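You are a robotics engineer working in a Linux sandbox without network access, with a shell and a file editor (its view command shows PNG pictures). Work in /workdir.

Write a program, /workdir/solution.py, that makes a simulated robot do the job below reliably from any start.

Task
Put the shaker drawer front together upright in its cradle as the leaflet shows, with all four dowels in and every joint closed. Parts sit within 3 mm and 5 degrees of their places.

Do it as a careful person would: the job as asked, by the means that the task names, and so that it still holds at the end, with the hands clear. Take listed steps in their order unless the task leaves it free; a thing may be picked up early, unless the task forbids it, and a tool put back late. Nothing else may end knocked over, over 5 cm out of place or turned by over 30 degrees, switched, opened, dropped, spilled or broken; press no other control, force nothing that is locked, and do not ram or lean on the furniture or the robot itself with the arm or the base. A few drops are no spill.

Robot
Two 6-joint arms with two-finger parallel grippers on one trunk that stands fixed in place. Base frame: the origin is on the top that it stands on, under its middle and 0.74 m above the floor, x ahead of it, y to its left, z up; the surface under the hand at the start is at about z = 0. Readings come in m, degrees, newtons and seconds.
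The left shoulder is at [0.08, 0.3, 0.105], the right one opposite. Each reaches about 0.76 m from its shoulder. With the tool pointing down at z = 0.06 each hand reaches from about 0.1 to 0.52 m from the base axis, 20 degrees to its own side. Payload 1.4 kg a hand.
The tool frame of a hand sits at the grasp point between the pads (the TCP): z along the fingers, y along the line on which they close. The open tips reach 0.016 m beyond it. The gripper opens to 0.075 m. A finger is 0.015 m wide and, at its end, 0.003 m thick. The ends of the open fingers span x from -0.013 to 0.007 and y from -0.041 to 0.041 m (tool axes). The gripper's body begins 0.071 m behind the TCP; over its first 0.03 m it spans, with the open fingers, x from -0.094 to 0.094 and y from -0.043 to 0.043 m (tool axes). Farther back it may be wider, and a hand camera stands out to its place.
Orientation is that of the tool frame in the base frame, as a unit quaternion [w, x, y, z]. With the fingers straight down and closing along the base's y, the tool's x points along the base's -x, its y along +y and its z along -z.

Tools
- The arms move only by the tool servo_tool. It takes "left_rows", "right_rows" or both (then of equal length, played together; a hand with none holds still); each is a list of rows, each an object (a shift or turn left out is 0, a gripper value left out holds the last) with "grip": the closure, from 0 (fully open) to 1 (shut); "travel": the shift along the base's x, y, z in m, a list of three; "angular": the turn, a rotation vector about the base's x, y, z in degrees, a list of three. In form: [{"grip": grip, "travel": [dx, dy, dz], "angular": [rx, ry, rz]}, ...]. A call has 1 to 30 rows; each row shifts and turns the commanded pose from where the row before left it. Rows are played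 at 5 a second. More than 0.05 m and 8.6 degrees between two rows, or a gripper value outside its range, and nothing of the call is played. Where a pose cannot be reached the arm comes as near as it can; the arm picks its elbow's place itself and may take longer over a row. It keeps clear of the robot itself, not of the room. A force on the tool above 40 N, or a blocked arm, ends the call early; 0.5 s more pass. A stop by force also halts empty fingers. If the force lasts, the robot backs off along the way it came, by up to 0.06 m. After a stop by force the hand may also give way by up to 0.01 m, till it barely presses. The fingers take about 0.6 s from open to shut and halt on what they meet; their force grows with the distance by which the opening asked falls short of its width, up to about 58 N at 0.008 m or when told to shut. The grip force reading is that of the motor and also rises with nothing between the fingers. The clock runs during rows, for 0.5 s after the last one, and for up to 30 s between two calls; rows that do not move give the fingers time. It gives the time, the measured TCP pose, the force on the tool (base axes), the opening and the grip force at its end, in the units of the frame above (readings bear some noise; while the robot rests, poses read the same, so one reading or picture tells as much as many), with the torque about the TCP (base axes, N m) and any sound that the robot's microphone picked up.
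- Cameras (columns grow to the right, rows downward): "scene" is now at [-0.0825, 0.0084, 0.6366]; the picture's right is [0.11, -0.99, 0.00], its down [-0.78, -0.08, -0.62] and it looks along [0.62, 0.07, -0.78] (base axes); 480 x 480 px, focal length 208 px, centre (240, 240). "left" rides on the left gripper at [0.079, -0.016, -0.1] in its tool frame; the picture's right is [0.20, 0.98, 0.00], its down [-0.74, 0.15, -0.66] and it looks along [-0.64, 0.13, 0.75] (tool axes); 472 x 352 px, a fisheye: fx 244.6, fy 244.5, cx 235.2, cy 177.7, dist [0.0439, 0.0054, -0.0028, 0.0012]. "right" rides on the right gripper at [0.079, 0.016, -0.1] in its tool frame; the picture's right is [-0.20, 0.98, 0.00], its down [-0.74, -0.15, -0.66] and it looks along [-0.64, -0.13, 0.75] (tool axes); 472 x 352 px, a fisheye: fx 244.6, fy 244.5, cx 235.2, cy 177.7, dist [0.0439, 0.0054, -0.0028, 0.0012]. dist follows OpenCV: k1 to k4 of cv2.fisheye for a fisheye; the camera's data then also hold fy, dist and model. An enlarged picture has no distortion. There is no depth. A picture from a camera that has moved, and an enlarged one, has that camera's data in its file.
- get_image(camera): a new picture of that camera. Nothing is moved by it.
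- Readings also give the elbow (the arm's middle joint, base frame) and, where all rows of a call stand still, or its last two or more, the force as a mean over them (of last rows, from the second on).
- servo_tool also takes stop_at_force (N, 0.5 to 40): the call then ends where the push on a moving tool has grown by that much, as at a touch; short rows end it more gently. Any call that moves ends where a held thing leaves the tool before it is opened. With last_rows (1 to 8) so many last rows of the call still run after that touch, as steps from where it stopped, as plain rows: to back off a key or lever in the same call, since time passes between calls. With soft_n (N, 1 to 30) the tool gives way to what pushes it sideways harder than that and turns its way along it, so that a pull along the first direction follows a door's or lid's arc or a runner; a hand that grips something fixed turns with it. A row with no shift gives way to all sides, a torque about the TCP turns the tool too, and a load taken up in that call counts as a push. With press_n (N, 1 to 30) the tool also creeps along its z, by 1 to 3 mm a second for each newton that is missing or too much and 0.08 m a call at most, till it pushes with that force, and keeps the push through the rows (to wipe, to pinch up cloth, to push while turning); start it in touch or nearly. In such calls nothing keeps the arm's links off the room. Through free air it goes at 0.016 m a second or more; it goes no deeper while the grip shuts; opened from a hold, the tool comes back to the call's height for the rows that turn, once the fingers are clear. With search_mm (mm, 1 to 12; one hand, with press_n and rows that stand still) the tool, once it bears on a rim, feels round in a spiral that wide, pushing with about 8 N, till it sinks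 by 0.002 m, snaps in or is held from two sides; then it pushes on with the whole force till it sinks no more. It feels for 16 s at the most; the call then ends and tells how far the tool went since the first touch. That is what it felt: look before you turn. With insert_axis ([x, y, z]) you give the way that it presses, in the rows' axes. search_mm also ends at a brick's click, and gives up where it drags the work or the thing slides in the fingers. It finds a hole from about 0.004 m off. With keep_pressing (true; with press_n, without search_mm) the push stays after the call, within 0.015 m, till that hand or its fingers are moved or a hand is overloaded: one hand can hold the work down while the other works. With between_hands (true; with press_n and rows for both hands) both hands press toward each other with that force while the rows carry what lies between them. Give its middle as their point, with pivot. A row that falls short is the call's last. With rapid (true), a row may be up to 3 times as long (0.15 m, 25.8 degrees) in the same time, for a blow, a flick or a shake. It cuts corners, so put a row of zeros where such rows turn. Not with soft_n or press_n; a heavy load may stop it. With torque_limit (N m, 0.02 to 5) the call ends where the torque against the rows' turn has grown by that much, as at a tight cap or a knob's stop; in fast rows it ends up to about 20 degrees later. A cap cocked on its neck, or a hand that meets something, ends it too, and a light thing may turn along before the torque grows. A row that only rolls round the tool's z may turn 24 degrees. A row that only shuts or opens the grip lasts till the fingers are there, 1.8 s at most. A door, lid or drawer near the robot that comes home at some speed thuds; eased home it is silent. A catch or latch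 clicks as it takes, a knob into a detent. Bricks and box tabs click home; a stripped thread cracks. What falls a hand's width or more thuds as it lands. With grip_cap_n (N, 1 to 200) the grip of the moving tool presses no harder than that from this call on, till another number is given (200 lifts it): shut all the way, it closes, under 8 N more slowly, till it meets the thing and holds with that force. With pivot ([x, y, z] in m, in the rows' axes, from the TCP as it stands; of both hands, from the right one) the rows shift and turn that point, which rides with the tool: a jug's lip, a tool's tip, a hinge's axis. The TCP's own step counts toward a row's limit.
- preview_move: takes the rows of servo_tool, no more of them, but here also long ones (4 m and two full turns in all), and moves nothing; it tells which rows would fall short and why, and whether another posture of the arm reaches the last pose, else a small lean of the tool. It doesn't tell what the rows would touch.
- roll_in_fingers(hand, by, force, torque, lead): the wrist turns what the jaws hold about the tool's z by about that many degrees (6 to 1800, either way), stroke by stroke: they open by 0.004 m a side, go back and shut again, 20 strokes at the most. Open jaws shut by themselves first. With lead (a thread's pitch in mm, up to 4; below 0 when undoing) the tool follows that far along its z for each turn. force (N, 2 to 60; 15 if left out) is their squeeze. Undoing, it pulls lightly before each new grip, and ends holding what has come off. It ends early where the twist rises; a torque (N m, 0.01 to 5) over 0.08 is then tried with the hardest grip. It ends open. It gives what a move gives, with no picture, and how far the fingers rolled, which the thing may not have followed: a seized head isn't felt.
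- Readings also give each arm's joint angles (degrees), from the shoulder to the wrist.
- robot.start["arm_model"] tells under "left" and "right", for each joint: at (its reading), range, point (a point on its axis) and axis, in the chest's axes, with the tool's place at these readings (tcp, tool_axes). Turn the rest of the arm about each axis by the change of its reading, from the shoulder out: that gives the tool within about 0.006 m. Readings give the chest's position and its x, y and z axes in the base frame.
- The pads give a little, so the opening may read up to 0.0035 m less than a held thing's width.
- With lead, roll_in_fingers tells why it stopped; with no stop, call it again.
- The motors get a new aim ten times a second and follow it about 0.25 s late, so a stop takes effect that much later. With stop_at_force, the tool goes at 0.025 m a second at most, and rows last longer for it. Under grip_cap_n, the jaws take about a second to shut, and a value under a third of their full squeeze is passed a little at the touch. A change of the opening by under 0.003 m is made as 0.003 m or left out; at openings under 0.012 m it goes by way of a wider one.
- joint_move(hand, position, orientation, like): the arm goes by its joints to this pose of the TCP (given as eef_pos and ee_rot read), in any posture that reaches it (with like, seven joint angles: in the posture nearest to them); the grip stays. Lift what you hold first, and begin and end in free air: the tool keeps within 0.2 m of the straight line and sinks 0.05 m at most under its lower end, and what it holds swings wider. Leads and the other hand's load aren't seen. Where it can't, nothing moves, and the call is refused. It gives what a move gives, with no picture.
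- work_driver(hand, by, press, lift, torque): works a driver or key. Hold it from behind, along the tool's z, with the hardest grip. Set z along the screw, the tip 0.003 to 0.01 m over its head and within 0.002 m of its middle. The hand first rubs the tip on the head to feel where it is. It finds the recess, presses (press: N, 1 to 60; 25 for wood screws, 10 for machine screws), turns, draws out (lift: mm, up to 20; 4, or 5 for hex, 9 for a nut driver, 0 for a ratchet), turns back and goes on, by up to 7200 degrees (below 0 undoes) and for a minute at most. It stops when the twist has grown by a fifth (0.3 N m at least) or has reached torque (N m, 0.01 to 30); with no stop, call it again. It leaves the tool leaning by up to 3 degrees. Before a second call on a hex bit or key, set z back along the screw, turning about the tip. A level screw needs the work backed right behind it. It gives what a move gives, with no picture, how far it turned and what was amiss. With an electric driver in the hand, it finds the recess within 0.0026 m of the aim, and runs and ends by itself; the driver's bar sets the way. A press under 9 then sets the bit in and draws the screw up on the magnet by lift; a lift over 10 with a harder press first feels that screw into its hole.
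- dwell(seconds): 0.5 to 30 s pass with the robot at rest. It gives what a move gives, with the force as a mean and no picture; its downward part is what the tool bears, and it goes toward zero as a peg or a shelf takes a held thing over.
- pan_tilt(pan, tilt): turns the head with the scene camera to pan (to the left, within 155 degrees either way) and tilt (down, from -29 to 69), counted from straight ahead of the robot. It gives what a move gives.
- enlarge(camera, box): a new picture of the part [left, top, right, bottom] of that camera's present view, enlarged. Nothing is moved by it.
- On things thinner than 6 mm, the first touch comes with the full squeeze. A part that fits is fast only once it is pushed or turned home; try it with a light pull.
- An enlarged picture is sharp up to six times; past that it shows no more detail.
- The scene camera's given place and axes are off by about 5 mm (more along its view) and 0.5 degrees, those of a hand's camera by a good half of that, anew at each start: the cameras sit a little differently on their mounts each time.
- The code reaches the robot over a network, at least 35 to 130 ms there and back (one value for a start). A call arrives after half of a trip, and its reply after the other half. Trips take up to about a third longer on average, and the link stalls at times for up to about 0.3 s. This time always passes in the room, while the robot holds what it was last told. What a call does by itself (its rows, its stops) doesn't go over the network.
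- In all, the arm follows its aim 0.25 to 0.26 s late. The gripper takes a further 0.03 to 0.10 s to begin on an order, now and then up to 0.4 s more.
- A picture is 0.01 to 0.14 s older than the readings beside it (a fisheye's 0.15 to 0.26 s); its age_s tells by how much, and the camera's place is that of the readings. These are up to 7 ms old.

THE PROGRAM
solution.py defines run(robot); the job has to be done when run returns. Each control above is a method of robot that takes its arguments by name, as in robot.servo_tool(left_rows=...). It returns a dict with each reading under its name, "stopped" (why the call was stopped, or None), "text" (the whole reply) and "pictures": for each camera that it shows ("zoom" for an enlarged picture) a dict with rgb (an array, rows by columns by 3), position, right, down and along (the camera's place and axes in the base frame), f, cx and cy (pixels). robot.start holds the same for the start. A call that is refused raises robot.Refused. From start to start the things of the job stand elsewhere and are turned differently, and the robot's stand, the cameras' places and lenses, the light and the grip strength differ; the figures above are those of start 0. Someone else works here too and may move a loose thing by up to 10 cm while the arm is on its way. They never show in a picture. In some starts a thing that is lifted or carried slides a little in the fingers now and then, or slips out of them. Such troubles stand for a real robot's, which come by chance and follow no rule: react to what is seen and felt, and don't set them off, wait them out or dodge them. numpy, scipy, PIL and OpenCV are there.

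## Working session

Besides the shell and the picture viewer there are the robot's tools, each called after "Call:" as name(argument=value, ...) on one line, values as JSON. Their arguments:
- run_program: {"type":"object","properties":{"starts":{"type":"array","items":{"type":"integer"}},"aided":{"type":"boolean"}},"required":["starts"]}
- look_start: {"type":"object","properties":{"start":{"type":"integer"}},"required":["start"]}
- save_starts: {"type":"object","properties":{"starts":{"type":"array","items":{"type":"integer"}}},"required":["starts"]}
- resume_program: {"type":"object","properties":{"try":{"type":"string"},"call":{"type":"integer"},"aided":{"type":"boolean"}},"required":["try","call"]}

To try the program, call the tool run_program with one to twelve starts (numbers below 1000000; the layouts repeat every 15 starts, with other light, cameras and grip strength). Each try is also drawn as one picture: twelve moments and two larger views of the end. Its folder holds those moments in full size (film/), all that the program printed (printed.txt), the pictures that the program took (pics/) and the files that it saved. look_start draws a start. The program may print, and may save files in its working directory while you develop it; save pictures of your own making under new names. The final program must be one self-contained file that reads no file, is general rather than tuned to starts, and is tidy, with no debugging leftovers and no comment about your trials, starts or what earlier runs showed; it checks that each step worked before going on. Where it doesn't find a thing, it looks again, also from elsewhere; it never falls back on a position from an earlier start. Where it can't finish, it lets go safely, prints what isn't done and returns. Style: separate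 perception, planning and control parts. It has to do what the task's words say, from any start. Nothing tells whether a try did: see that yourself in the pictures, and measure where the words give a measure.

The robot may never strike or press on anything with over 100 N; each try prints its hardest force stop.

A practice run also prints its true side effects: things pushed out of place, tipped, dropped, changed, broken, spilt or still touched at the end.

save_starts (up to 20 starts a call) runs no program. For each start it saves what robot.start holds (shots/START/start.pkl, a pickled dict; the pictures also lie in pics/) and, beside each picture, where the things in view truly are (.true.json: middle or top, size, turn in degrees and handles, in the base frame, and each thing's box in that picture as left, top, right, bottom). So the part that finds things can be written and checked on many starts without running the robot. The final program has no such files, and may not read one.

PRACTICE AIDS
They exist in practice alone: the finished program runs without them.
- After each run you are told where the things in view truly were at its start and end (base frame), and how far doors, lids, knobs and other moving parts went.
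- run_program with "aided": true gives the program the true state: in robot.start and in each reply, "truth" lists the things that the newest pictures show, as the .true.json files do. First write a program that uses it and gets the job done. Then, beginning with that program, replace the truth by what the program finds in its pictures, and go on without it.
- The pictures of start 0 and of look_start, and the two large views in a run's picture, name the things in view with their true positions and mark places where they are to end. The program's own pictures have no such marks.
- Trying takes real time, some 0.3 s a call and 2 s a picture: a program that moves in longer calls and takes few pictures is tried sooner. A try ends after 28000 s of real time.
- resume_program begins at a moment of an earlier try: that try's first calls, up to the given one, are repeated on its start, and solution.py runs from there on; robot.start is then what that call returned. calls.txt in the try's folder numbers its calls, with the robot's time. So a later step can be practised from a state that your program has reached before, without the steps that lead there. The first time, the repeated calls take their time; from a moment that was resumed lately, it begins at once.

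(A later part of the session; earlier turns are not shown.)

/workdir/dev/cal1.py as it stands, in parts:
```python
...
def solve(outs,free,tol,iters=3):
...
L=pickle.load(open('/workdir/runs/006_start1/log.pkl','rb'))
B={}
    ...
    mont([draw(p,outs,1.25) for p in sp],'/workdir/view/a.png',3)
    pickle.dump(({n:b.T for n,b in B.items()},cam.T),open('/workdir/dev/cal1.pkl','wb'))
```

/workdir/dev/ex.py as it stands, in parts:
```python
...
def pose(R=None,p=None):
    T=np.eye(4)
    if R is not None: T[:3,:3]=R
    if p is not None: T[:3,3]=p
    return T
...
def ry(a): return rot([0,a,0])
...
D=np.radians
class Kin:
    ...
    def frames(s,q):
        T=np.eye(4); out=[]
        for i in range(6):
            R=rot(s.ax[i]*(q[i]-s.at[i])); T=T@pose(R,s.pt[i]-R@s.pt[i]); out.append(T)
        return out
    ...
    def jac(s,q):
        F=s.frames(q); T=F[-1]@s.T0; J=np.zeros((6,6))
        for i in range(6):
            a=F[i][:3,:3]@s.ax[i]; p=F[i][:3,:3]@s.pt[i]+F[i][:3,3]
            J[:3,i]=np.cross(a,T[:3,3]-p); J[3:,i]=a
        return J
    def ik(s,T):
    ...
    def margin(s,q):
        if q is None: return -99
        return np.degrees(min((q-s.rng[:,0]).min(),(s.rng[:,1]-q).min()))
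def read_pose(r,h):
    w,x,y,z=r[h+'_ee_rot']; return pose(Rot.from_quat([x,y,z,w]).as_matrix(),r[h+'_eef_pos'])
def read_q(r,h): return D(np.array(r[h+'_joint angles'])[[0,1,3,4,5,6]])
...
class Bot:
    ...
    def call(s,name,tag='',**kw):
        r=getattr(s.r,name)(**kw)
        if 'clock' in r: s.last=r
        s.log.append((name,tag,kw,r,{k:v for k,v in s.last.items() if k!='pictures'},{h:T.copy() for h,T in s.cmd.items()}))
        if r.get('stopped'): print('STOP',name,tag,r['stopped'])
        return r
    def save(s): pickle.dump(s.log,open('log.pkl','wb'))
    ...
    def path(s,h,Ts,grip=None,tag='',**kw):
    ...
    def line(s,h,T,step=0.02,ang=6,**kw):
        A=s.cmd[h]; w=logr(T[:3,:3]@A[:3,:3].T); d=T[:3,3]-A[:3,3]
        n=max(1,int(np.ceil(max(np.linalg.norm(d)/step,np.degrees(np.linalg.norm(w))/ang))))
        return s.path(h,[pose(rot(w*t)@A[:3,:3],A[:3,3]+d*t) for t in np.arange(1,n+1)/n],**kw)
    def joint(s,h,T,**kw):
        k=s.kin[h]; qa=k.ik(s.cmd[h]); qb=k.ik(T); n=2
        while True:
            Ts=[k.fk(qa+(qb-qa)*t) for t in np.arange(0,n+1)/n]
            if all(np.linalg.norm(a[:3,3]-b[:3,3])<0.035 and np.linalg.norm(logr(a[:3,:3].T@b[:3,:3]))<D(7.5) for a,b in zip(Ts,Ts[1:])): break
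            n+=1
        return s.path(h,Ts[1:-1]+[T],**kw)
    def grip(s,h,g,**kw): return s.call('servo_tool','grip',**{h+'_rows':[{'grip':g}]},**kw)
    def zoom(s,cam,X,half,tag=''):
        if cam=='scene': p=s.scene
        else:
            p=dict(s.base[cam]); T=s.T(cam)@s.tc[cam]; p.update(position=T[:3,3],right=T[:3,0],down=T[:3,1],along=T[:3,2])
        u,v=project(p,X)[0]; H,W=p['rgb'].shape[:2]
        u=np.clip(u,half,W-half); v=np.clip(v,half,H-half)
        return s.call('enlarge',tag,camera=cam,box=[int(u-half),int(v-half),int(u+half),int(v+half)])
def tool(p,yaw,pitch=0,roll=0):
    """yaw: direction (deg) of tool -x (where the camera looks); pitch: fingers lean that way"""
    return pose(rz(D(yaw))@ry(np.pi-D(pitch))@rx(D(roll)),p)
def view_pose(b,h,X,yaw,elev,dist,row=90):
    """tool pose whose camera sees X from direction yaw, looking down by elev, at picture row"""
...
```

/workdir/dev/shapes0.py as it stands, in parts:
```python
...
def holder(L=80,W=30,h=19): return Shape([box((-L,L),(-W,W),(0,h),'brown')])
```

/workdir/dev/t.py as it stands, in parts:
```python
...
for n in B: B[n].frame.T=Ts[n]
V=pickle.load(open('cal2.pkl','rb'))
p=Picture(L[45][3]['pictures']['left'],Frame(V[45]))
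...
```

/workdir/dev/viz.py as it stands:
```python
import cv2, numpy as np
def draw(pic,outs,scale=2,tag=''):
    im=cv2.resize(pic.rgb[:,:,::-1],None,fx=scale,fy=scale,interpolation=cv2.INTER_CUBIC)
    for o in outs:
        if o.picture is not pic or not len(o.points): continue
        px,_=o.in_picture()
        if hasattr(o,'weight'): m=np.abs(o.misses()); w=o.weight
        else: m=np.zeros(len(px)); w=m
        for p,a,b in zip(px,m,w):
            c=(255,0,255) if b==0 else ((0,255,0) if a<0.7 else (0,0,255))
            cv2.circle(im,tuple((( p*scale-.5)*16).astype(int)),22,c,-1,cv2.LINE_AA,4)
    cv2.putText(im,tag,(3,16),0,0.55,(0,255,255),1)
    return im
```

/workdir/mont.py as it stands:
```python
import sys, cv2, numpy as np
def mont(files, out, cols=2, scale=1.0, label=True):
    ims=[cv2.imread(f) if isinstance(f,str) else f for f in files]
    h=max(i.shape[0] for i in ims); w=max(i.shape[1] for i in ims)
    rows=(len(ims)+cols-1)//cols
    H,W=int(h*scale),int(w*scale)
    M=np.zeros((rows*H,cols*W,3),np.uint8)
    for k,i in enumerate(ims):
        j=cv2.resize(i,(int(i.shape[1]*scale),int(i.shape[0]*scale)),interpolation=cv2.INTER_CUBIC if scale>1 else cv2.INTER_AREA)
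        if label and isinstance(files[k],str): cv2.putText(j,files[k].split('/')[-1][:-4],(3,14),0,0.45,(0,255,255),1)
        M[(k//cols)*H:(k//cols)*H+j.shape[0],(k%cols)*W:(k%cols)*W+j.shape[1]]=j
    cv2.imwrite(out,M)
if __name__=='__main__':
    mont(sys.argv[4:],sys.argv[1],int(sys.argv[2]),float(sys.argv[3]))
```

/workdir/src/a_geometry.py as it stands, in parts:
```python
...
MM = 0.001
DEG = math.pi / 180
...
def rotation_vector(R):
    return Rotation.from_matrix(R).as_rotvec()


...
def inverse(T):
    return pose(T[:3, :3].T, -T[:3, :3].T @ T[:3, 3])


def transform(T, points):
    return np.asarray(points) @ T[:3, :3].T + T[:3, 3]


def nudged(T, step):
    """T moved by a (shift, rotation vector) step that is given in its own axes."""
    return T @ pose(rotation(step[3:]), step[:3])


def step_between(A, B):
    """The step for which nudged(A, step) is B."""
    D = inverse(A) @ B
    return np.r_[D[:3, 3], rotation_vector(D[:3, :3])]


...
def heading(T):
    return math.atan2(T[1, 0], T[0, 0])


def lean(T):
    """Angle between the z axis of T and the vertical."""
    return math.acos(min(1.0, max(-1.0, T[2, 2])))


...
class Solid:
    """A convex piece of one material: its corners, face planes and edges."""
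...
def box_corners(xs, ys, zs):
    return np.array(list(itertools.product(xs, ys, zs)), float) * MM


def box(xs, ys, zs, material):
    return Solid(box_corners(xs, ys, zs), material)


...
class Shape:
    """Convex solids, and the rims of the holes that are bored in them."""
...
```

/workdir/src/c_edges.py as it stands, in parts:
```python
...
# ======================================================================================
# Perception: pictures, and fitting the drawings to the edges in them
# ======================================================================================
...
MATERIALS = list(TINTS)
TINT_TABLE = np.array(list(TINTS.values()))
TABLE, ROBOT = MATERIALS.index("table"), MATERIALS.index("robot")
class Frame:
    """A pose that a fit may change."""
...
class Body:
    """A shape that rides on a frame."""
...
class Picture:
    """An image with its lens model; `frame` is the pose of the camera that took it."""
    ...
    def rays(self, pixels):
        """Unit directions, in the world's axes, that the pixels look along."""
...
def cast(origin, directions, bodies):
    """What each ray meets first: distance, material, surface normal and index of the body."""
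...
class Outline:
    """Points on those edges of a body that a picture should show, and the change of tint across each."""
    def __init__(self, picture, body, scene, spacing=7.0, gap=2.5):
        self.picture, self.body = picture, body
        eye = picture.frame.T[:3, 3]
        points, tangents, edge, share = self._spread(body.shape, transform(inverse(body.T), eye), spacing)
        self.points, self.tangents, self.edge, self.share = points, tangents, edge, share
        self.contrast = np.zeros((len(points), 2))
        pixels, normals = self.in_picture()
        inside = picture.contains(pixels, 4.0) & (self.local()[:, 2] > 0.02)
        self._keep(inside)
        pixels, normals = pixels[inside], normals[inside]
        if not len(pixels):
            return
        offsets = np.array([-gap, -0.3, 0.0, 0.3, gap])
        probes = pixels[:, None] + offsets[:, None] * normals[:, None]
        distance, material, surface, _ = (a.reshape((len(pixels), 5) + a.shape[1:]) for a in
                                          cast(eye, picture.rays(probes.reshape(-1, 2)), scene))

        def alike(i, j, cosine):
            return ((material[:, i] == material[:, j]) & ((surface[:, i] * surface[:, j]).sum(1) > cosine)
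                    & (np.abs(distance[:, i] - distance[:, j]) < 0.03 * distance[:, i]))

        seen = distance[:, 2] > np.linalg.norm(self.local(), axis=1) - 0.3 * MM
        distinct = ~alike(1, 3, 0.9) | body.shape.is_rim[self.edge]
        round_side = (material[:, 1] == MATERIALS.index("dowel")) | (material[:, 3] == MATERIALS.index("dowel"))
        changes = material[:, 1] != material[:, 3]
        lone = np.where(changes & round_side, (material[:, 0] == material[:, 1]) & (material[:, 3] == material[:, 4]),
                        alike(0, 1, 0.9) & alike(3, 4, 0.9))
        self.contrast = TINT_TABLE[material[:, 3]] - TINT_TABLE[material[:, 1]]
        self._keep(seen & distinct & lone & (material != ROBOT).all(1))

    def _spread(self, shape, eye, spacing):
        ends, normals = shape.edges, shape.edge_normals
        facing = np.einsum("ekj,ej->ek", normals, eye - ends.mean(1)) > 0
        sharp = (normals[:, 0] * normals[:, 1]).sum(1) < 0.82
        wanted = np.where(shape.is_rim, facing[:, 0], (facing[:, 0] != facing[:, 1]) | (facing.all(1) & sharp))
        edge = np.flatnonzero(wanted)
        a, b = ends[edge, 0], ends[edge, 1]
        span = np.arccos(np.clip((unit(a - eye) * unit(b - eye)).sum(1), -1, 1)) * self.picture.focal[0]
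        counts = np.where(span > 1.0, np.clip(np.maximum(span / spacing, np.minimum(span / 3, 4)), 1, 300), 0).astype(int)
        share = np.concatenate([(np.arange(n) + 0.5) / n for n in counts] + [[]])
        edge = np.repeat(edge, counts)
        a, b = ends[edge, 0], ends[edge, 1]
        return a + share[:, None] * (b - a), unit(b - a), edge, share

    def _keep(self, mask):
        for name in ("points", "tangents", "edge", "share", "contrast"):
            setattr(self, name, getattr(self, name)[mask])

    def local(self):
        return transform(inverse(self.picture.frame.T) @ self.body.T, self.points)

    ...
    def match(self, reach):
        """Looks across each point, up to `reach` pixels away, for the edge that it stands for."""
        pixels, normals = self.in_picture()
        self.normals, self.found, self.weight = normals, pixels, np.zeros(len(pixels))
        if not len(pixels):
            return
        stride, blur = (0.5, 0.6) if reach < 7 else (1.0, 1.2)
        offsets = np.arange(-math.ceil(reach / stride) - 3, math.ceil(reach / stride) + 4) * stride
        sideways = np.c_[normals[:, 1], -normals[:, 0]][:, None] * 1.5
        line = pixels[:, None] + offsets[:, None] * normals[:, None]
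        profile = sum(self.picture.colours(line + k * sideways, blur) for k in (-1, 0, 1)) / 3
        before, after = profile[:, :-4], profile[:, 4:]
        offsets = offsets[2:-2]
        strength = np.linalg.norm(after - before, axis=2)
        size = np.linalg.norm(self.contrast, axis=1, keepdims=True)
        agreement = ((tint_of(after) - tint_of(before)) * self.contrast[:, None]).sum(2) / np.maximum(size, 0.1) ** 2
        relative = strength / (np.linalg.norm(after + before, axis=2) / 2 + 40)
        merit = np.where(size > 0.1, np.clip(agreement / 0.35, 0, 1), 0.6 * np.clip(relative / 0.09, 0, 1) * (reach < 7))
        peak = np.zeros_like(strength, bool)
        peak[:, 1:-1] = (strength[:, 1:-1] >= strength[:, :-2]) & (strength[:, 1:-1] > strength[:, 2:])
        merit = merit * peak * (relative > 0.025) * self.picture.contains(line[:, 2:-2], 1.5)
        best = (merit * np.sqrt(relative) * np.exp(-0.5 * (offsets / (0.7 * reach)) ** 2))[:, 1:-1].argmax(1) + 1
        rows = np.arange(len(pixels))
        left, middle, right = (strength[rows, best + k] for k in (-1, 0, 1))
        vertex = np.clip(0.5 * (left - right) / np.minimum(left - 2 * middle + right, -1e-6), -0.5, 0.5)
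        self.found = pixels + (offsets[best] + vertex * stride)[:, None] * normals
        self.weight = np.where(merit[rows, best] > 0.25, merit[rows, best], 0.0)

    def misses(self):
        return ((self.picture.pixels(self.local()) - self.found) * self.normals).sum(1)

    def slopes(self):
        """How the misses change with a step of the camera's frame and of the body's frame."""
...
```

View /workdir/view/a.png

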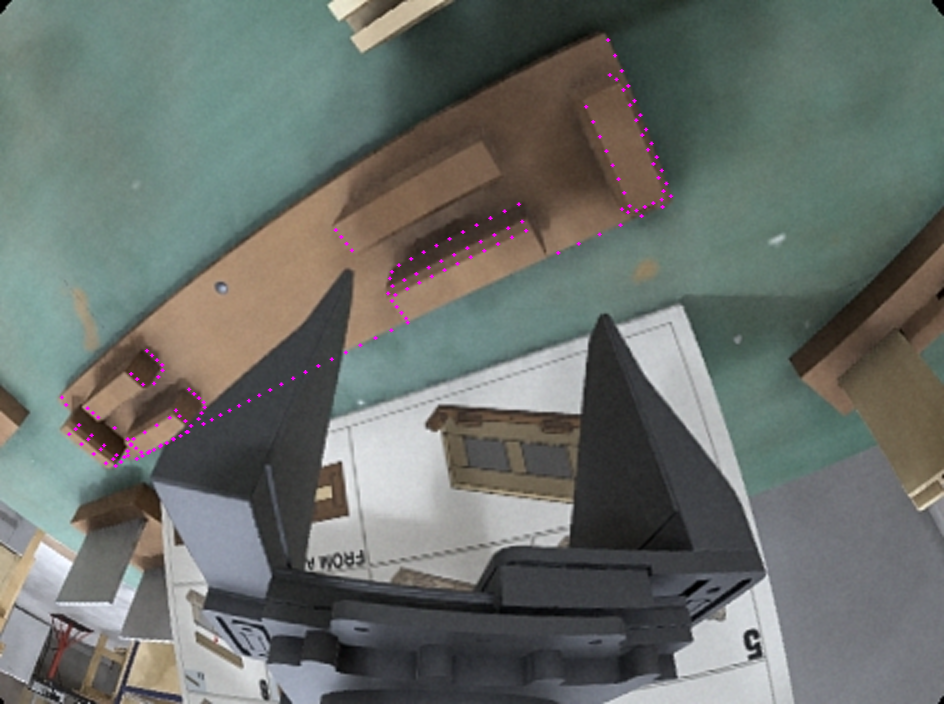

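```bash
cd /workdir/dev && python3 - <<'EOF'
s=open('/workdir/src/c_edges.py').read()
a=s.index("        distance, material, surface, _ = (a.reshape"); b=s.index("    def _spread")
s=s[:a]+'''        rays = picture.rays(probes.reshape(-1, 2))
        distance, material, surface, _ = (a.reshape((len(pixels), 5) + a.shape[1:]) for a in cast(eye, rays, scene))
        hits = rays.reshape(-1, 5, 3) * distance[..., None]

        def same_face(i, j):
            return ((material[:, i] == material[:, j]) & ((surface[:, i] * surface[:, j]).sum(1) > 0.9)
                    & (np.abs(((hits[:, i] - hits[:, j]) * surface[:, i]).sum(1)) < 0.5 * MM))

        seen = distance[:, 2] > np.linalg.norm(self.local(), axis=1) - 0.3 * MM
        distinct = ~same_face(1, 3) | body.shape.is_rim[self.edge]
        is_round = material == MATERIALS.index("dowel")
        alone = ((same_face(0, 1) | is_round[:, :2].all(1)) & (same_face(3, 4) | is_round[:, 3:].all(1)))
        boundary = (material[:, 1] != material[:, 3]) & (material[:, 0] == material[:, 1]) & (material[:, 3] == material[:, 4])
        self.contrast = TINT_TABLE[material[:, 3]] - TINT_TABLE[material[:, 1]]
        self.trust = np.where(alone, 1.0, 0.15)
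        self._keep(seen & distinct & (alone | boundary) & (material != ROBOT).all(1))

'''+s[b:]
s=s.replace('self.contrast = np.zeros((len(points), 2))','self.contrast, self.trust = np.zeros((len(points), 2)), np.ones(len(points))')
s=s.replace('"share", "contrast"):','"share", "contrast", "trust"):')
s=s.replace("self.weight = np.where(merit[rows, best] > 0.25, merit[rows, best], 0.0)","self.weight = np.where(merit[rows, best] > 0.25, merit[rows, best], 0.0) * (self.trust if reach < 7 else 1.0)")
open('/workdir/src/c_edges.py','w').write(s)
EOF
cat > cal3.py <<'EOF'
from cal1 import *
import inspect, ex, os
Ts,camT=pickle.load(open('cal1.pkl','rb')); V=pickle.load(open('cal2.pkl','rb'))
for n in B: B[n].frame.T=Ts[n]
cam=Frame(camT); sp=[Picture(L[i][3]['pictures']['zoom'],cam) for i in range(5,14)]
def fingers(op):
    s=[]
    for e in(-1,1):
        s.append(Solid(np.vstack([box_corners((-8,8),(e*(op-4),e*(op+7)),(20,)),box_corners((-45,20),(e*(op-5),e*(op+32)),(-45,-75))]),'robot'))
    s.append(box((-95,15),(-55,55),(-120,-62),'robot'))
    return Shape(s)
FS=fingers(37.5)
kinds={'cradle':(S.cradle,['cradle'],'L W h H a b gi go ch ei eo ew ch2'),'rail':(S.rail,['rail','top'],'t g d hx r'),'stile':(S.stile,['sA','sB'],'w t h H g d tt c r t0 t1 t2 t3 hx'),
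 'muntin':(S.muntin,['m'],'w t H h g d tt c t3'),'panel':(S.panel,['p1','p2'],'w t h'),'dowel':(S.dowel,['d0','d1','d2','d3'],'r r2 c'),'dh':(lambda L=80,W=30,h=19:S.holder(L,W,h),['dh'],'L W h'),'sh':(lambda L=125,W=35,h=19:S.holder(L,W,h),['sh'],'L W h'),'ph':(lambda L=80,W=65,h=25:S.holder(L,W,h),['ph'],'L W h')}
val={k:{n:float(inspect.signature(f).parameters[n].default) for n in ps.split()} for k,(f,_,ps) in kinds.items()}
val0={k:dict(v) for k,v in val.items()}
pics=[(p,scene) for p in sp]; free=[(cam,camT,[.01]*3+[.02]*3)]
fish=[]
for i,T in V.items():
    h=L[i][2]['camera']; f=Frame(T); p=Picture(L[i][3]['pictures'][h],f); z=Picture(L[i+1][3]['pictures']['zoom'],f)
    tc=inverse(ex.read_pose(L[i][4],h))@p.given; sc=scene+[Body('f',FS,f,inverse(tc))]
    pics+=[(z,sc),(p,sc)]; fish.append(p); free.append((f,T,[.01]*3+[.05]*3))
for n,b in B.items():
    sig=[.003,.003,1e-6,1e-5,1e-5,.02] if n in('cradle','rail','top','sh','dh','ph') else [.002,.002,.001,.02,.02,.02]
    if n=='cradle': sig=[1e-6]*6
    free.append((b.frame,b.T,sig))
par=[(k,n) for k in val for n in val[k]]
idx={id(f):i for i,(f,_,_) in enumerate(free)}; n0=6*len(free); N=n0+len(par)+3
for it,reach in enumerate((5,4,3,2.5,2,2,2)):
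    dis={}
    for k,(f,bs,_) in kinds.items():
        sh=f(**val[k])
        for b in bs: B[b].shape=sh
        for n in val[k]:
            s2=f(**{**val[k],n:val[k][n]+0.002}); P=sh.edges.reshape(-1,3); Q=s2.edges.reshape(-1,3)
            # nearest edge by mid point
            j=np.linalg.norm(sh.edges.mean(1)[:,None]-s2.edges.mean(1)[None],axis=2).argmin(1); E=s2.edges[j]
            fl=np.linalg.norm(E-sh.edges,axis=2).sum(1)>np.linalg.norm(E[:,::-1]-sh.edges,axis=2).sum(1); E[fl]=E[fl][:,::-1]
            d=(E-sh.edges)/0.002; d[np.abs(d).max((1,2))>0.003]=0; dis[k,n]=d
    outs=[Outline(p,b,sc,5) for p,sc in pics for b in scene]; outs=[o for o in outs if len(o.points)]
    for o in outs: o.match(reach)
    H=np.zeros((N,N)); g=np.zeros(N); tol=max(reach/2.5,.7); R=[]
    for i,(f,T0,sig) in enumerate(free):
        W=np.diag(1/np.array(sig)**2); H[6*i:6*i+6,6*i:6*i+6]+=W; g[6*i:6*i+6]+=W@step_between(f.T,T0)
    for j,(k,n) in enumerate(par): H[n0+j,n0+j]+=1; g[n0+j]+=val0[k][n]-val[k][n]
    H[-3:,-3:]+=np.eye(3)
    for o in outs:
        r=o.misses(); w=o.weight/(1+(r/tol)**2)**2*(0.5 if o.picture.fisheye is not None else 1); J=np.zeros((len(r),N)); sc_,sb=o.slopes()
        for f,s in zip((o.picture.frame,o.body.frame),(sc_,sb)): J[:,6*idx[id(f)]:6*idx[id(f)]+6]+=s
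        for j,(k,n) in enumerate(par):
            if o.body.name in kinds[k][1]:
                d=dis[k,n][o.edge]; J[:,n0+j]=((d[:,0]*(1-o.share[:,None])+d[:,1]*o.share[:,None])*sb[:,:3]).sum(1)
        if o.picture.fisheye is not None:
            J[:,-3:-1]=o.normals; J[:,-1]=((o.found-o.picture.centre)*o.normals).sum(1)/244.
        H+=J.T@(J*w[:,None]); g-=J.T@(w*r); R.append(r[o.weight>0.5])
    d=np.linalg.solve(H,g)
    for i,(f,_,_) in enumerate(free): f.T=nudged(f.T,d[6*i:6*i+6])
    for j,(k,n) in enumerate(par): val[k][n]+=d[n0+j]
    for p in fish: p.centre+=d[-3:-1]; p.focal+=d[-1]
    print(it,np.median(np.abs(np.concatenate(R))),fish[0].centre,fish[0].focal)
sd=np.sqrt(np.diag(np.linalg.inv(H)))
for k in val: print(k,' '.join(f'{n}={val[k][n]:.2f}({sd[n0+par.index((k,n))]:.2f})' for n in val[k]))
for n,b in B.items(): print(n,(b.T[:3,3]*1000).round(1),round(heading(b.T)/DEG,2),round(lean(b.T)/DEG,2))
zs=[p for p,_ in pics if p.fisheye is None]
mont([draw(zs[i],outs,1.3) for i in (9,10,12,14,15,16,27,28,29)],'/workdir/view/a.png',3)
pickle.dump(({i:free[1+k][0].T for k,i in enumerate(V)},cam.T,{n:b.T for n,b in B.items()}),open('cal3.pkl','wb'))
EOF
time python3 cal3.py
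```

```text
0 0.34179794788362394 [235.10885252 177.57605436] [244.5455458 244.4455458]
1 0.21282249689100294 [235.1029985  177.56956512] [244.54302751 244.44302751]
2 0.19331039488317175 [235.10296979 177.56888434] [244.52658731 244.42658731]
3 0.18075447529552957 [235.1010732  177.56523242] [244.51248955 244.41248955]
4 0.1736249774694536 [235.09843609 177.56430867] [244.50451139 244.40451139]
5 0.16840244084595285 [235.09595662 177.56347152] [244.50404024 244.40404024]
6 0.16586754471062964 [235.0939914  177.56253091] [244.50715554 244.40715554]
cradle L=215.17(0.22) W=39.89(0.05) h=11.25(0.04) H=33.56(0.05) a=85.28(0.10) b=155.08(0.16) gi=9.90(0.02) go=27.81(0.03) ch=3.00(0.02) ei=190.85(0.19) eo=208.79(0.21) ew=24.86(0.05) ch2=3.96(0.04)
rail t=9.52(0.02) g=3.30(0.01) d=9.13(0.07) hx=165.01(0.06) r=5.02(0.02)
stile w=25.00(0.04) t=9.54(0.04) h=44.77(0.12) H=52.91(0.16) g=3.31(0.04) d=9.78(0.26) tt=2.62(0.05) c=0.65(0.11) r=5.07(0.05) t0=-24.89(0.10) t1=-7.63(0.10) t2=7.43(0.10) t3=15.28(0.11) hx=-0.01(0.08)
muntin w=19.94(0.06) t=9.50(0.07) H=52.73(0.22) h=45.16(0.20) g=3.32(0.07) d=8.99(0.18) tt=2.71(0.07) c=-0.02(0.06) t3=10.19(0.09)
panel w=68.11(0.13) t=2.31(0.20) h=53.37(0.64)
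dowel r=4.76(0.02) r2=3.32(0.05) c=2.09(0.14)
dh L=80.02(0.12) W=30.03(0.06) h=18.82(0.10)
sh L=125.11(0.17) W=34.96(0.10) h=18.63(0.10)
ph L=80.00(0.11) W=64.74(0.17) h=24.76(0.12)
cradle [380.2  60.3   0. ] -89.99 0.0
rail [290.7 389.4  25. ] -88.91 0.0
top [ 168.2 -179.2   25. ] -89.69 180.0
sh [530.7 448.5  -0. ] -60.69 0.0
dh [ 303.  -313.3   -0. ] -89.98 0.0
ph [ 514.5 -278.4   -0. ] -92.4 0.0
sA [489.3 522.8  64. ] -60.63 0.19
sB [572.5 374.3  64.1] 119.18 0.51
m [530.8 448.6  63.7] -60.59 0.15
p1 [ 472.8 -276.6   60.1] -92.42 0.17
p2 [ 557.  -280.4   59.4] -91.62 0.91
d0 [ 303.  -253.3   24.7] -0.0 0.21
d1 [ 303.1 -293.3   24.9] 0.02 0.4
d2 [ 303.  -333.4   25. ] 0.11 0.18
d3 [ 303.  -373.4   25. ] -0.02 0.19
real	0m16.736s
user	0m19.841s
sys	0m0.404s
```

View /workdir/view/a.png

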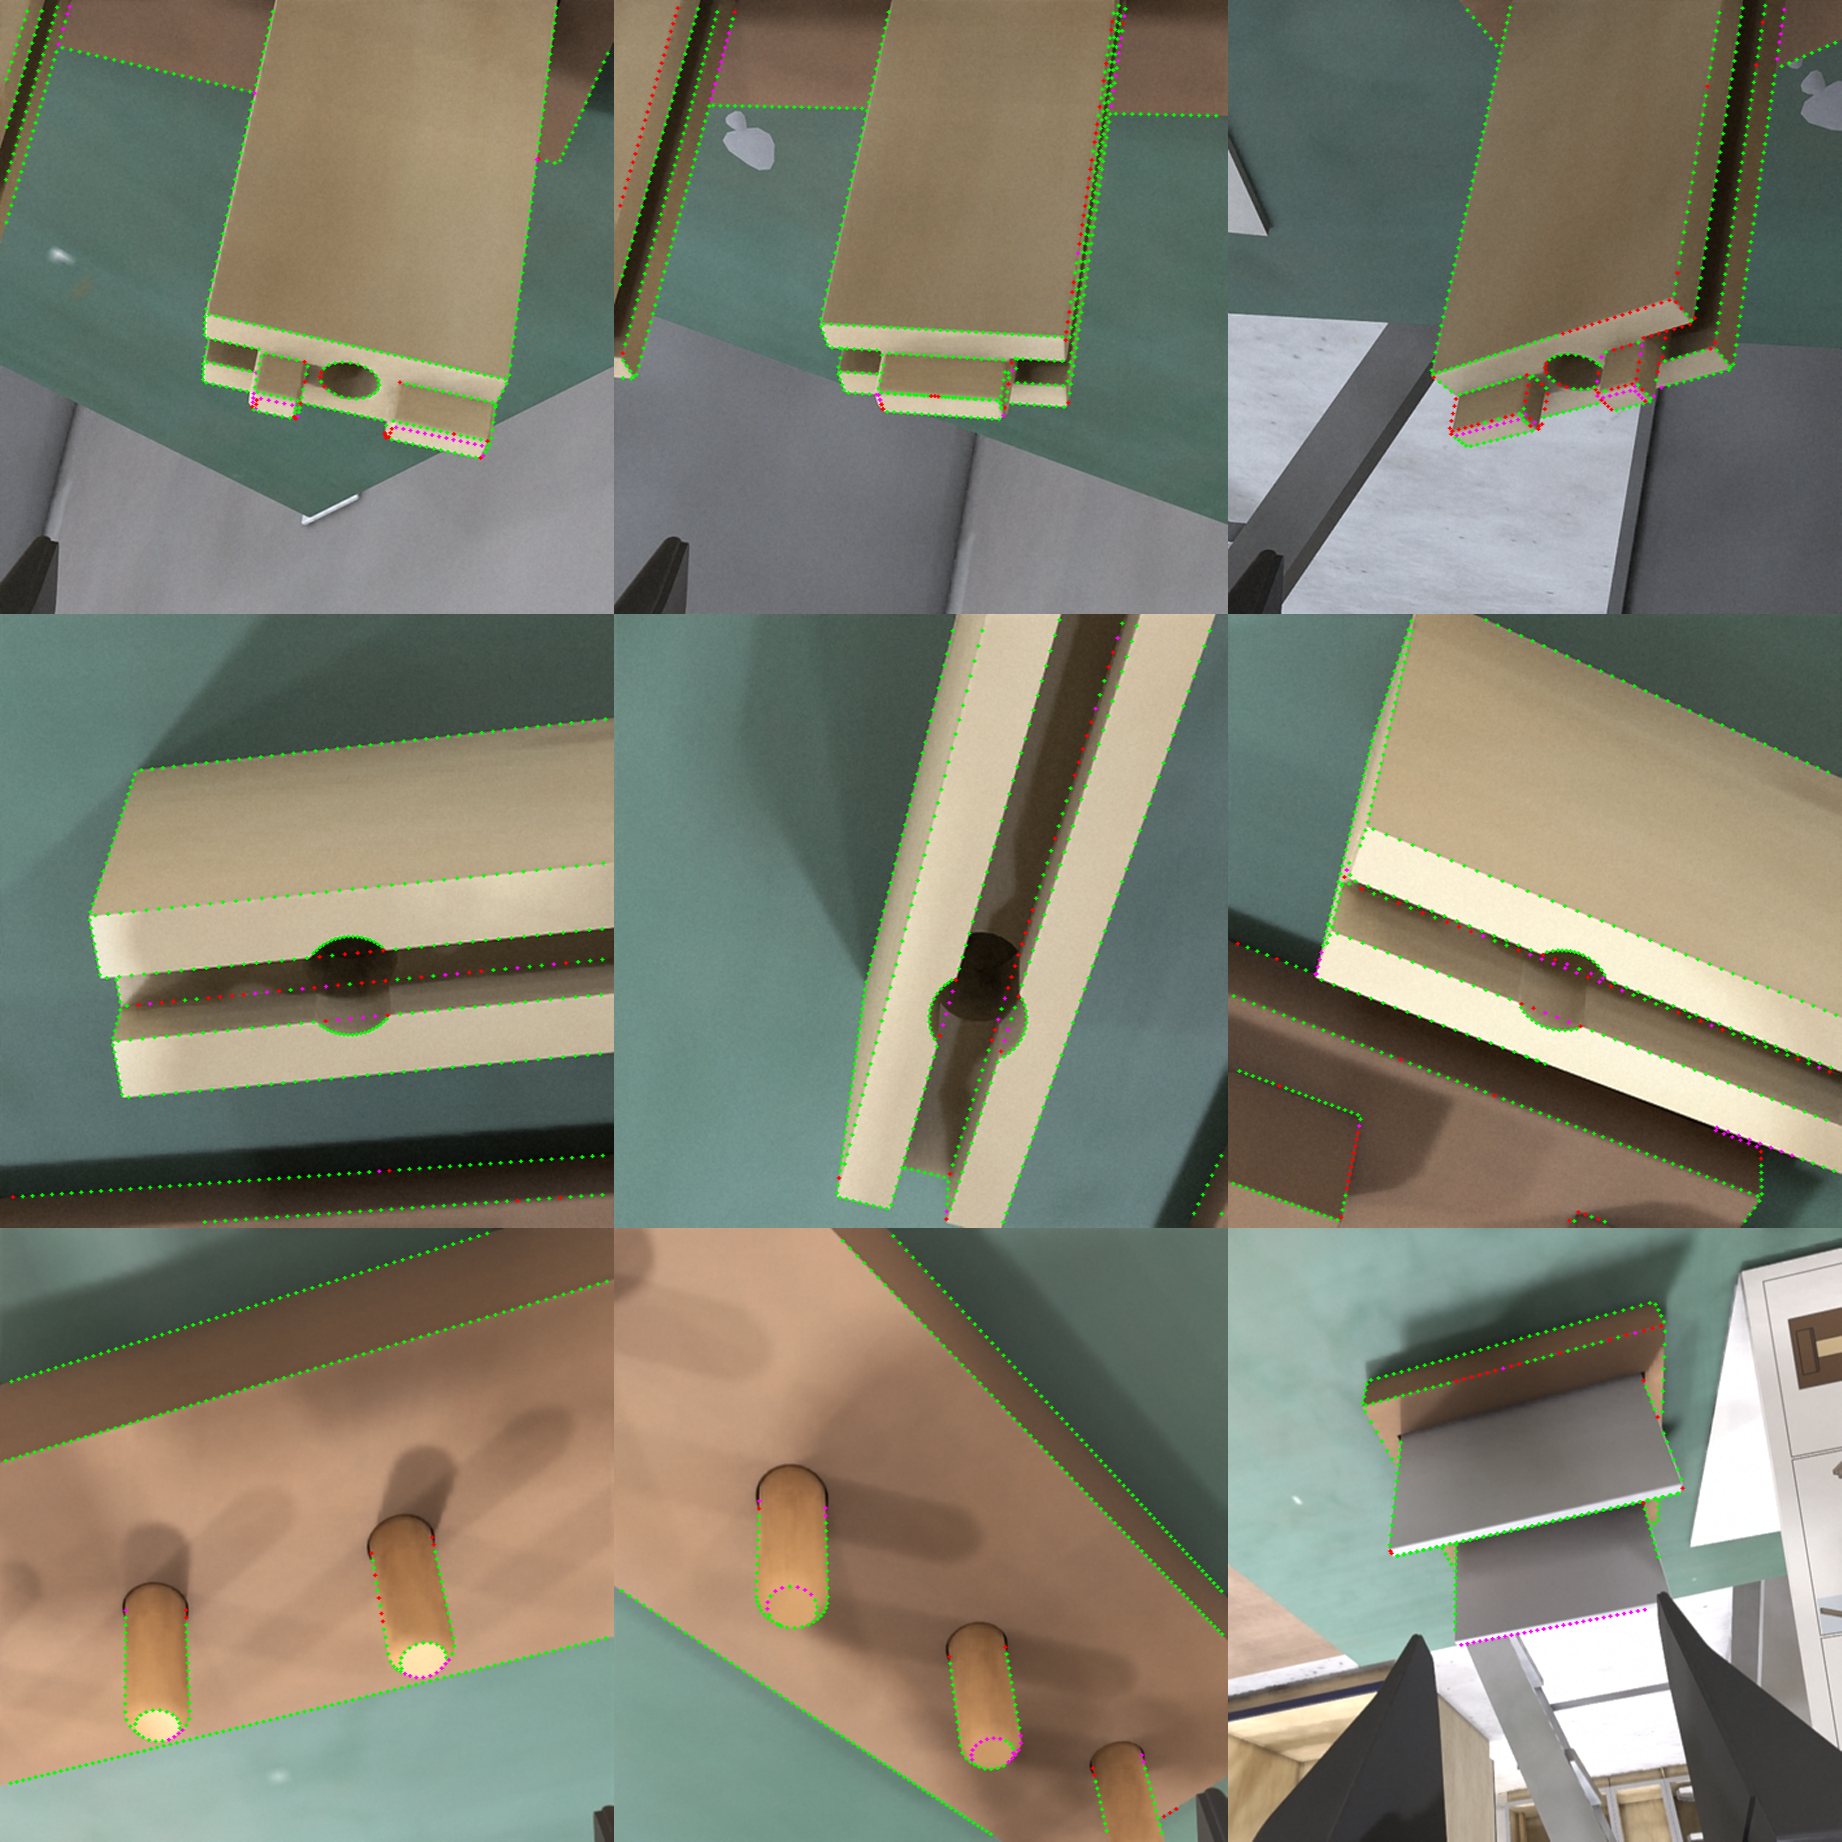

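```bash
cd /workdir/dev && cat > cal4.py <<'EOF'
from cal1 import *
import ex
from scipy.optimize import least_squares
V,camT,Ts=pickle.load(open('cal3.pkl','rb'))
st=pickle.load(open('/workdir/shots/1/start.pkl','rb'))
np.set_printoptions(linewidth=200,suppress=True,precision=2)
for h in HANDS:
    k=ex.Kin(st['arm_model'][h],np.array([0,0,.105]))
    I=[i for i in V if L[i][2]['camera']==h]
    G={i:Picture(L[i][3]['pictures'][h]).given for i in I}
    tcs=np.array([step_between(np.eye(4),inverse(ex.read_pose(L[i][4],h))@G[i]) for i in I]); tc=nudged(np.eye(4),tcs.mean(0)); print(tc.round(5).tolist(),tcs.std(0)*1000)
    rows=[];E=[];Q=[];dirs=[]
    for i in I:
        T=G[i]@inverse(tc); q=k.ik(T); J=k.jac(q); Tt=V[i]@inverse(tc)
        e=np.r_[Tt[:3,3]-T[:3,3],rotation_vector(Tt[:3,:3]@T[:3,:3].T)]
        Rm=np.zeros((6,6)); Rm[:3,:3]=Rm[3:,3:]=T[:3,:3]
        # gravity levers
        F=k.frames(q); pts=[transform(F[j],k.pt[j]) for j in range(6)]; ax=[F[j][:3,:3]@k.ax[j] for j in range(6)]
        ms=[(1,1.3,(pts[1]+pts[2])/2),(2,1.0,(pts[2]+pts[3])/2),(3,.45,pts[3]),(4,.4,pts[4]),(5,.9,transform(T,[-.03,0,-.09]))]
        tau=np.array([sum(ax[j]@np.cross(p-pts[j],[0,0,-9.81*m]) for l,m,p in ms if l>=j) for j in range(6)])
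        rows.append((J,Rm,tau)); E.append(e); Q.append(np.linalg.solve(J,e)/DEG); dirs.append(np.sign(q-ex.read_q(L[i-2][4],h)))
        print(i,(q/DEG).round(0),Q[-1],tau,dirs[-1])
    W=np.array([1000]*3+[200]*3)
    for name,f in (('off',lambda J,R,t,d:np.c_[J,R]),('off+grav',lambda J,R,t,d:np.c_[J,R,J*t]),('+dir',lambda J,R,t,d:np.c_[J,R,J*t,J*d]),('+sign',lambda J,R,t,d:np.c_[J,R,J*t,J*d,J*np.tanh(t/.1)])):
        A=np.vstack([f(*r,d)*W[:,None] for r,d in zip(rows,dirs)]); b=np.concatenate([e*W for e in E])
        x=np.linalg.solve(A.T@A+np.eye(A.shape[1])*100,A.T@b); res=(b-A@x).reshape(-1,6)
        print(name,res.std(0)[:3],res.std(0)[3:]/200/DEG,'\n  off',x[:6]/DEG,x[6:9]*1000,x[9:12]/DEG,x[12:]/DEG)
EOF
python3 cal4.py
```

```text
[[0.20255, -0.73802, -0.64366, 0.07855], [0.97927, 0.15354, 0.13211, -0.01699], [0.00132, -0.65708, 0.75382, -0.10047], [0.0, 0.0, 0.0, 1.0]] [0.58 0.34 0.3  1.46 0.96 1.49]
16 [-29.  19.  75.  52.  88.  -3.] [-0.09 -0.68  0.92  0.67 -1.36  2.48] [0.   9.26 6.43 0.95 0.01 0.  ] [-1.  1. -1. -1. -1. -1.]
19 [-20.  22.  71.  53.  85.  -8.] [-0.56 -0.68  0.87  0.67 -1.26  2.44] [0.   9.69 6.41 0.95 0.03 0.  ] [ 1.  1. -1.  1. -1. -1.]
22 [-9. 28. 62. 55. 91.  1.] [-0.45 -1.57  2.1   0.05 -1.44  2.17] [ 0.   10.44  6.36  0.96 -0.01  0.  ] [ 1.  1. -1.  1.  1.  1.]
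25 [-14.  31.  57.  60.  71. -28.] [-0.77 -2.33  3.56 -0.69 -1.31  2.6 ] [ 0.   10.82  6.26  0.89  0.14  0.  ] [-1.  1. -1.  1. -1. -1.]
28 [-27.  18.  70.  67.  72. -33.] [-0.77 -0.58  0.63  0.88 -1.64  1.95] [0.   8.82 6.08 0.72 0.13 0.  ] [-1. -1.  1.  1.  1. -1.]
32 [18.  9. 99. 72. 90. -2.] [-0.61 -0.96  0.32  0.82 -0.98  2.38] [ 0.    6.91  5.59  0.04 -0.   -0.  ] [ 1.  1. -1.  1. -1. -1.]
35 [ 27.  -1. 109.  71.  86. -62.] [-2.04 -0.83  0.18  1.67 -0.86  1.18] [ 0.    5.5   5.71  0.16 -0.06 -0.  ] [ 1. -1.  1. -1. -1. -1.]
38 [ 18. -10. 114.  63.  97.  26.] [-0.29 -0.38 -0.07  1.09 -1.19  2.25] [ 0.    4.45  5.97  0.4  -0.02  0.  ] [-1. -1.  1. -1.  1.  1.]
42 [15. 24. 79. 77. 90. 15.] [-0.55 -0.76  0.25  0.59 -1.04  2.16] [ 0.    9.25  5.61  0.04  0.04 -0.  ] [ 1.  1. -1.  1.  1.  1.]
45 [ 21.  25.  79.  77.  90. -24.] [-0.91 -1.04  0.72  0.73 -1.09  2.09] [ 0.    9.26  5.6   0.03 -0.05 -0.  ] [ 1.  1.  1. -1.  1. -1.]
48 [ 26.  18.  88.  74.  90. -64.] [-1.72 -0.79  0.35  1.32 -1.09  1.33] [ 0.    8.42  5.66  0.09 -0.11 -0.  ] [ 1. -1.  1. -1.  1. -1.]
51 [ 23.  13.  85.  74.  72. -65.] [-1.58 -0.42  0.46  1.62 -0.74  0.84] [0.   7.85 5.87 0.33 0.1  0.  ] [-1. -1. -1. -1. -1. -1.]
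54 [ 31.   4.  87.  71.  80. -28.] [-1.49 -1.25  0.99  1.31 -1.43  1.11] [ 0.    6.58  5.96  0.52  0.05 -0.  ] [ 1. -1.  1. -1.  1.  1.]
57 [41.  2. 90. 69. 93. 10.] [-0.82 -1.29  1.25  0.83 -1.26  1.47] [ 0.    6.3   6.    0.56 -0.02  0.  ] [ 1. -1.  1. -1.  1.  1.]
60 [ 25.  12.  83.  71.  63. -62.] [-1.51 -1.11  1.06  1.35 -0.87  1.14] [0.   7.85 5.98 0.48 0.2  0.  ] [-1.  1. -1.  1. -1. -1.]
63 [51. 30. 73. 53. 92.  5.] [-0.73 -1.54  2.64  0.22 -1.19  1.5 ] [ 0.   10.68  6.27  0.7  -0.02  0.  ] [ 1.  1. -1. -1.  1.  1.]
66 [ 27.  22.  73.  84.  75. -83.] [-1.63 -0.23 -0.02  1.64 -0.77  0.96] [0.   8.92 5.69 0.2  0.05 0.  ] [-1. -1.  1.  1. -1. -1.]
69 [32.  2. 87. 78. 98. 31.] [-0.02 -0.48 -0.03  1.29 -0.9   2.23] [ 0.    6.13  5.79  0.39 -0.03  0.  ] [ 1. -1.  1. -1.  1.  1.]
off [1.51 2.12 0.92] [0.31 0.25 0.31] 
  off [-0.7   0.08 -0.41  0.98 -0.56  1.  ] [ 4.99 -3.73 -1.64] [ 0.61 -0.04 -1.07] []
off+grav [1.46 1.98 0.98] [0.27 0.23 0.31] 
  off [-0.76  0.35 -2.18  1.36 -0.51  0.97] [ 5.41 -4.17  0.99] [ 0.69 -0.06 -1.04] [ 0.   -0.03  0.19  0.48 -0.63  0.19]
+dir [1.37 1.63 0.84] [0.24 0.19 0.22] 
  off [-0.74  0.19 -0.96  0.99 -0.53  0.93] [ 5.74 -4.56 -0.24] [ 0.69 -0.02 -1.  ] [ 0.   -0.    0.01  0.61  0.21  0.37 -0.15 -0.08 -0.07 -0.21 -0.01 -0.34]
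+sign [1.29 1.58 0.84] [0.25 0.16 0.21] 
  off [-0.74  0.04 -0.39  0.3  -0.67  0.93] [ 6.02 -4.19 -0.84] [ 0.58  0.12 -0.99] [ 0.    0.01  0.01 -0.03  3.2   0.29 -0.15 -0.08 -0.09 -0.16 -0.   -0.34  0.    0.04 -0.39  0.91 -0.49  2.85]
[[-0.20299, -0.73914, -0.64223, 0.07843], [0.97918, -0.15268, -0.13376, 0.01582], [0.00081, -0.65602, 0.75475, -0.10047], [0.0, 0.0, 0.0, 1.0]] [0.31 0.23 0.19 1.18 1.8  0.98]
75 [ -4. -15. 125.  50.  89.  -3.] [ 0.2  -0.22  1.22 -0.4  -0.31  2.86] [ 0.    3.83  6.12  0.59  0.01 -0.  ] [-1.  1.  1. -1. -1. -1.]
78 [ -3.  -7. 118.  62.  77. -61.] [-0.71 -0.64  1.52 -0.47 -0.03  2.36] [0.   4.77 5.82 0.3  0.05 0.  ] [ 1.  1. -1.  1. -1. -1.]
82 [ 4. 20. 63. 77. 91.  4.] [-0.34 -1.11  2.75 -1.19 -0.56  2.63] [ 0.    8.74  5.77  0.59 -0.01 -0.  ] [ 1.  1. -1.  1.  1.  1.]
85 [-13.  12.  74.  75.  67. -48.] [ 0.07 -0.62  1.88 -0.45  0.01  3.04] [ 0.    7.76  5.9   0.59  0.17 -0.  ] [-1. -1.  1. -1. -1. -1.]
89 [31. 37. 59. 83. 90. 31.] [ 0.46  0.01  1.32 -0.36  0.58  2.97] [ 0.   10.89  5.58  0.06  0.06 -0.  ] [-1.  1. -1.  1. -1.  1.]
92 [36. 40. 55. 85. 90. -9.] [-0.05 -1.11  3.13 -1.27  0.57  2.85] [ 0.   11.16  5.54  0.04 -0.02 -0.  ] [ 1.  1. -1.  1. -1. -1.]
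95 [ 38.  30.  71.  77.  86. -51.] [-0.48 -0.84  2.74 -0.92  0.61  2.49] [ 0.   10.07  5.71  0.15 -0.05 -0.  ] [ 1. -1.  1. -1. -1. -1.]
98 [ 39.  27.  67.  74.  75. -50.] [-0.13 -0.88  2.91 -0.83  1.04  2.35] [ 0.    9.94  5.89  0.4   0.08 -0.  ] [ 1. -1. -1. -1. -1.  1.]
101 [ 46.  21.  67.  73.  85. -13.] [ 0.08 -0.77  3.   -0.85  0.36  2.2 ] [ 0.    9.06  5.93  0.57  0.03 -0.  ] [ 1. -1.  1. -1.  1.  1.]
104 [54. 23. 64. 75. 98. 23.] [ 0.42 -0.4   2.57 -0.7   0.67  2.6 ] [ 0.    9.27  5.88  0.56 -0.04 -0.  ] [ 1.  1. -1.  1.  1.  1.]
107 [ 38.  23.  70.  68.  67. -47.] [-0.02 -0.86  2.77 -0.68  0.77  2.62] [ 0.    9.46  6.06  0.6   0.17 -0.  ] [-1.  1.  1. -1. -1. -1.]
110 [57. 30. 70. 45. 88. -2.] [ 0.15 -0.5   2.77 -0.82  0.51  1.88] [ 0.   10.94  6.5   0.95  0.01 -0.  ] [ 1.  1.  1. -1.  1.  1.]
113 [ 37.  35.  54.  85.  71. -71.] [-0.18 -0.91  3.07 -1.01  0.68  2.34] [ 0.   10.72  5.68  0.29  0.11  0.  ] [-1.  1. -1.  1. -1. -1.]
116 [ 48.  22.  62.  86. 101.  47.] [ 0.33 -0.19  2.1  -0.76  0.23  2.71] [ 0.    8.96  5.6   0.34 -0.04  0.  ] [ 1. -1.  1.  1.  1.  1.]
off [1.06 1.31 1.33] [0.47 0.23 0.31] 
  off [-0.24  0.5  -0.21  0.8   0.25  1.15] [4.18 3.62 3.28] [0.04 0.01 1.19] []
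off+grav [0.89 0.96 1.12] [0.45 0.21 0.31] 
  off [-0.28 -0.49 -2.56  0.91  0.3   1.15] [4.42 3.79 5.93] [-0.05  0.12  1.16] [ 0.    0.09  0.34  0.63 -0.41  0.19]
+dir [0.89 0.72 1.09] [0.43 0.15 0.21] 
  off [-0.24 -0.44 -2.75  0.9   0.18  1.15] [4.1  3.59 5.21] [0.06 0.02 1.16] [ 0.    0.09  0.39  0.51  0.09  0.01 -0.12 -0.08 -0.01 -0.05 -0.17 -0.28]
+sign [0.87 0.74 1.09] [0.43 0.15 0.21] 
  off [-0.24 -0.23 -1.56  0.77  0.16  1.15] [4.2  3.5  5.32] [0.08 0.04 1.16] [ 0.    0.09  0.45  0.33 -0.97  0.01 -0.11 -0.08 -0.02 -0.06 -0.16 -0.28  0.   -0.23 -1.56  0.24  0.16  0.1 ]
```

```bash
cd /workdir && cat > solution.py <<'EOF'
import sys; sys.path.insert(0,'/workdir/dev')
from ex import *
def run(robot):
    b=Bot(robot)
    try: go(b)
    finally: b.save()
def go(b):
    b.scene=b.last['pictures']['scene']
    for h,sg in(('left',1),('right',-1)):
        T=b.cmd[h]; b.line(h,pose(ry(D(-12))@T[:3,:3],T[:3,3]+[0,0,0.04]))
    b.joint('left',tool([0.2,0.62,0.25],66,35))
    b.joint('right',tool([0.27,-0.02,0.14],60,10))
    for g in (0,0.5,0.75,0.87,1):
        r=b.grip('right',g); r=b.call('dwell',seconds=0.5); print(g,r['right_grip_width'],r['right_gripper_force'])
        b.call('get_image',f'own {g}',camera='right')
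        b.call('enlarge',f'own {g}',camera='right',box=[140,100,340,300])
    b.grip('right',0)
    for yaw,pitch,roll in((90,35,0),(90,0,0),(0,10,-20),(45,50,0),(0,50,-30)):
        T=tool([0.27,0.02,0.14],yaw,pitch,roll); print(b.kin['right'].margin(b.kin['right'].ik(T)))
        b.joint('right',T); b.zoom('scene',T[:3,3]-T[:3,2]*0.07,60,'ext')
    T=tool([0.27,-0.03,0.14],50,10); b.joint('right',T)
    for yaw,el in((-40,15),(-70,10),(-100,10)):
        X=T[:3,3]-T[:3,2]*0.06
        V=view_pose(b,'left',X,yaw,el+20,0.3); m=b.kin['left'].margin(b.kin['left'].ik(V)); print(V[:3,3],m)
        if m>1: b.joint('left',V); b.zoom('left',X,100,'ext')
    for yaw in (90,10):
        T=tool([0.27,-0.03,0.14],yaw,10); b.joint('right',T); b.zoom('left',X,100,'ext')
EOF
python3 - <<'EOF'
import sys; sys.path.insert(0,'/workdir'); import pickle, solution, numpy as np
from ex import *
class Fake:
    start=pickle.load(open('/workdir/shots/1/start.pkl','rb'))
    def __getattr__(s,n): return lambda **k: {'stopped':None,'right_grip_width':0,'right_gripper_force':0}
b=Bot(Fake()); solution.go(b)
EOF
```

```text
0 0 0
0.5 0 0
0.75 0 0
0.87 0 0
1 0 0
40.62937925954488
-2.504906067385299
32.032585590392166
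54.36050831723349
46.726954746119056
[0.16648843 0.03776888 0.33341013] -7.516286837254634
[0.2134901  0.08658908 0.32219143] 6.1600450371224404
[0.28244895 0.09480619 0.32219143] -20.698928529021515
```

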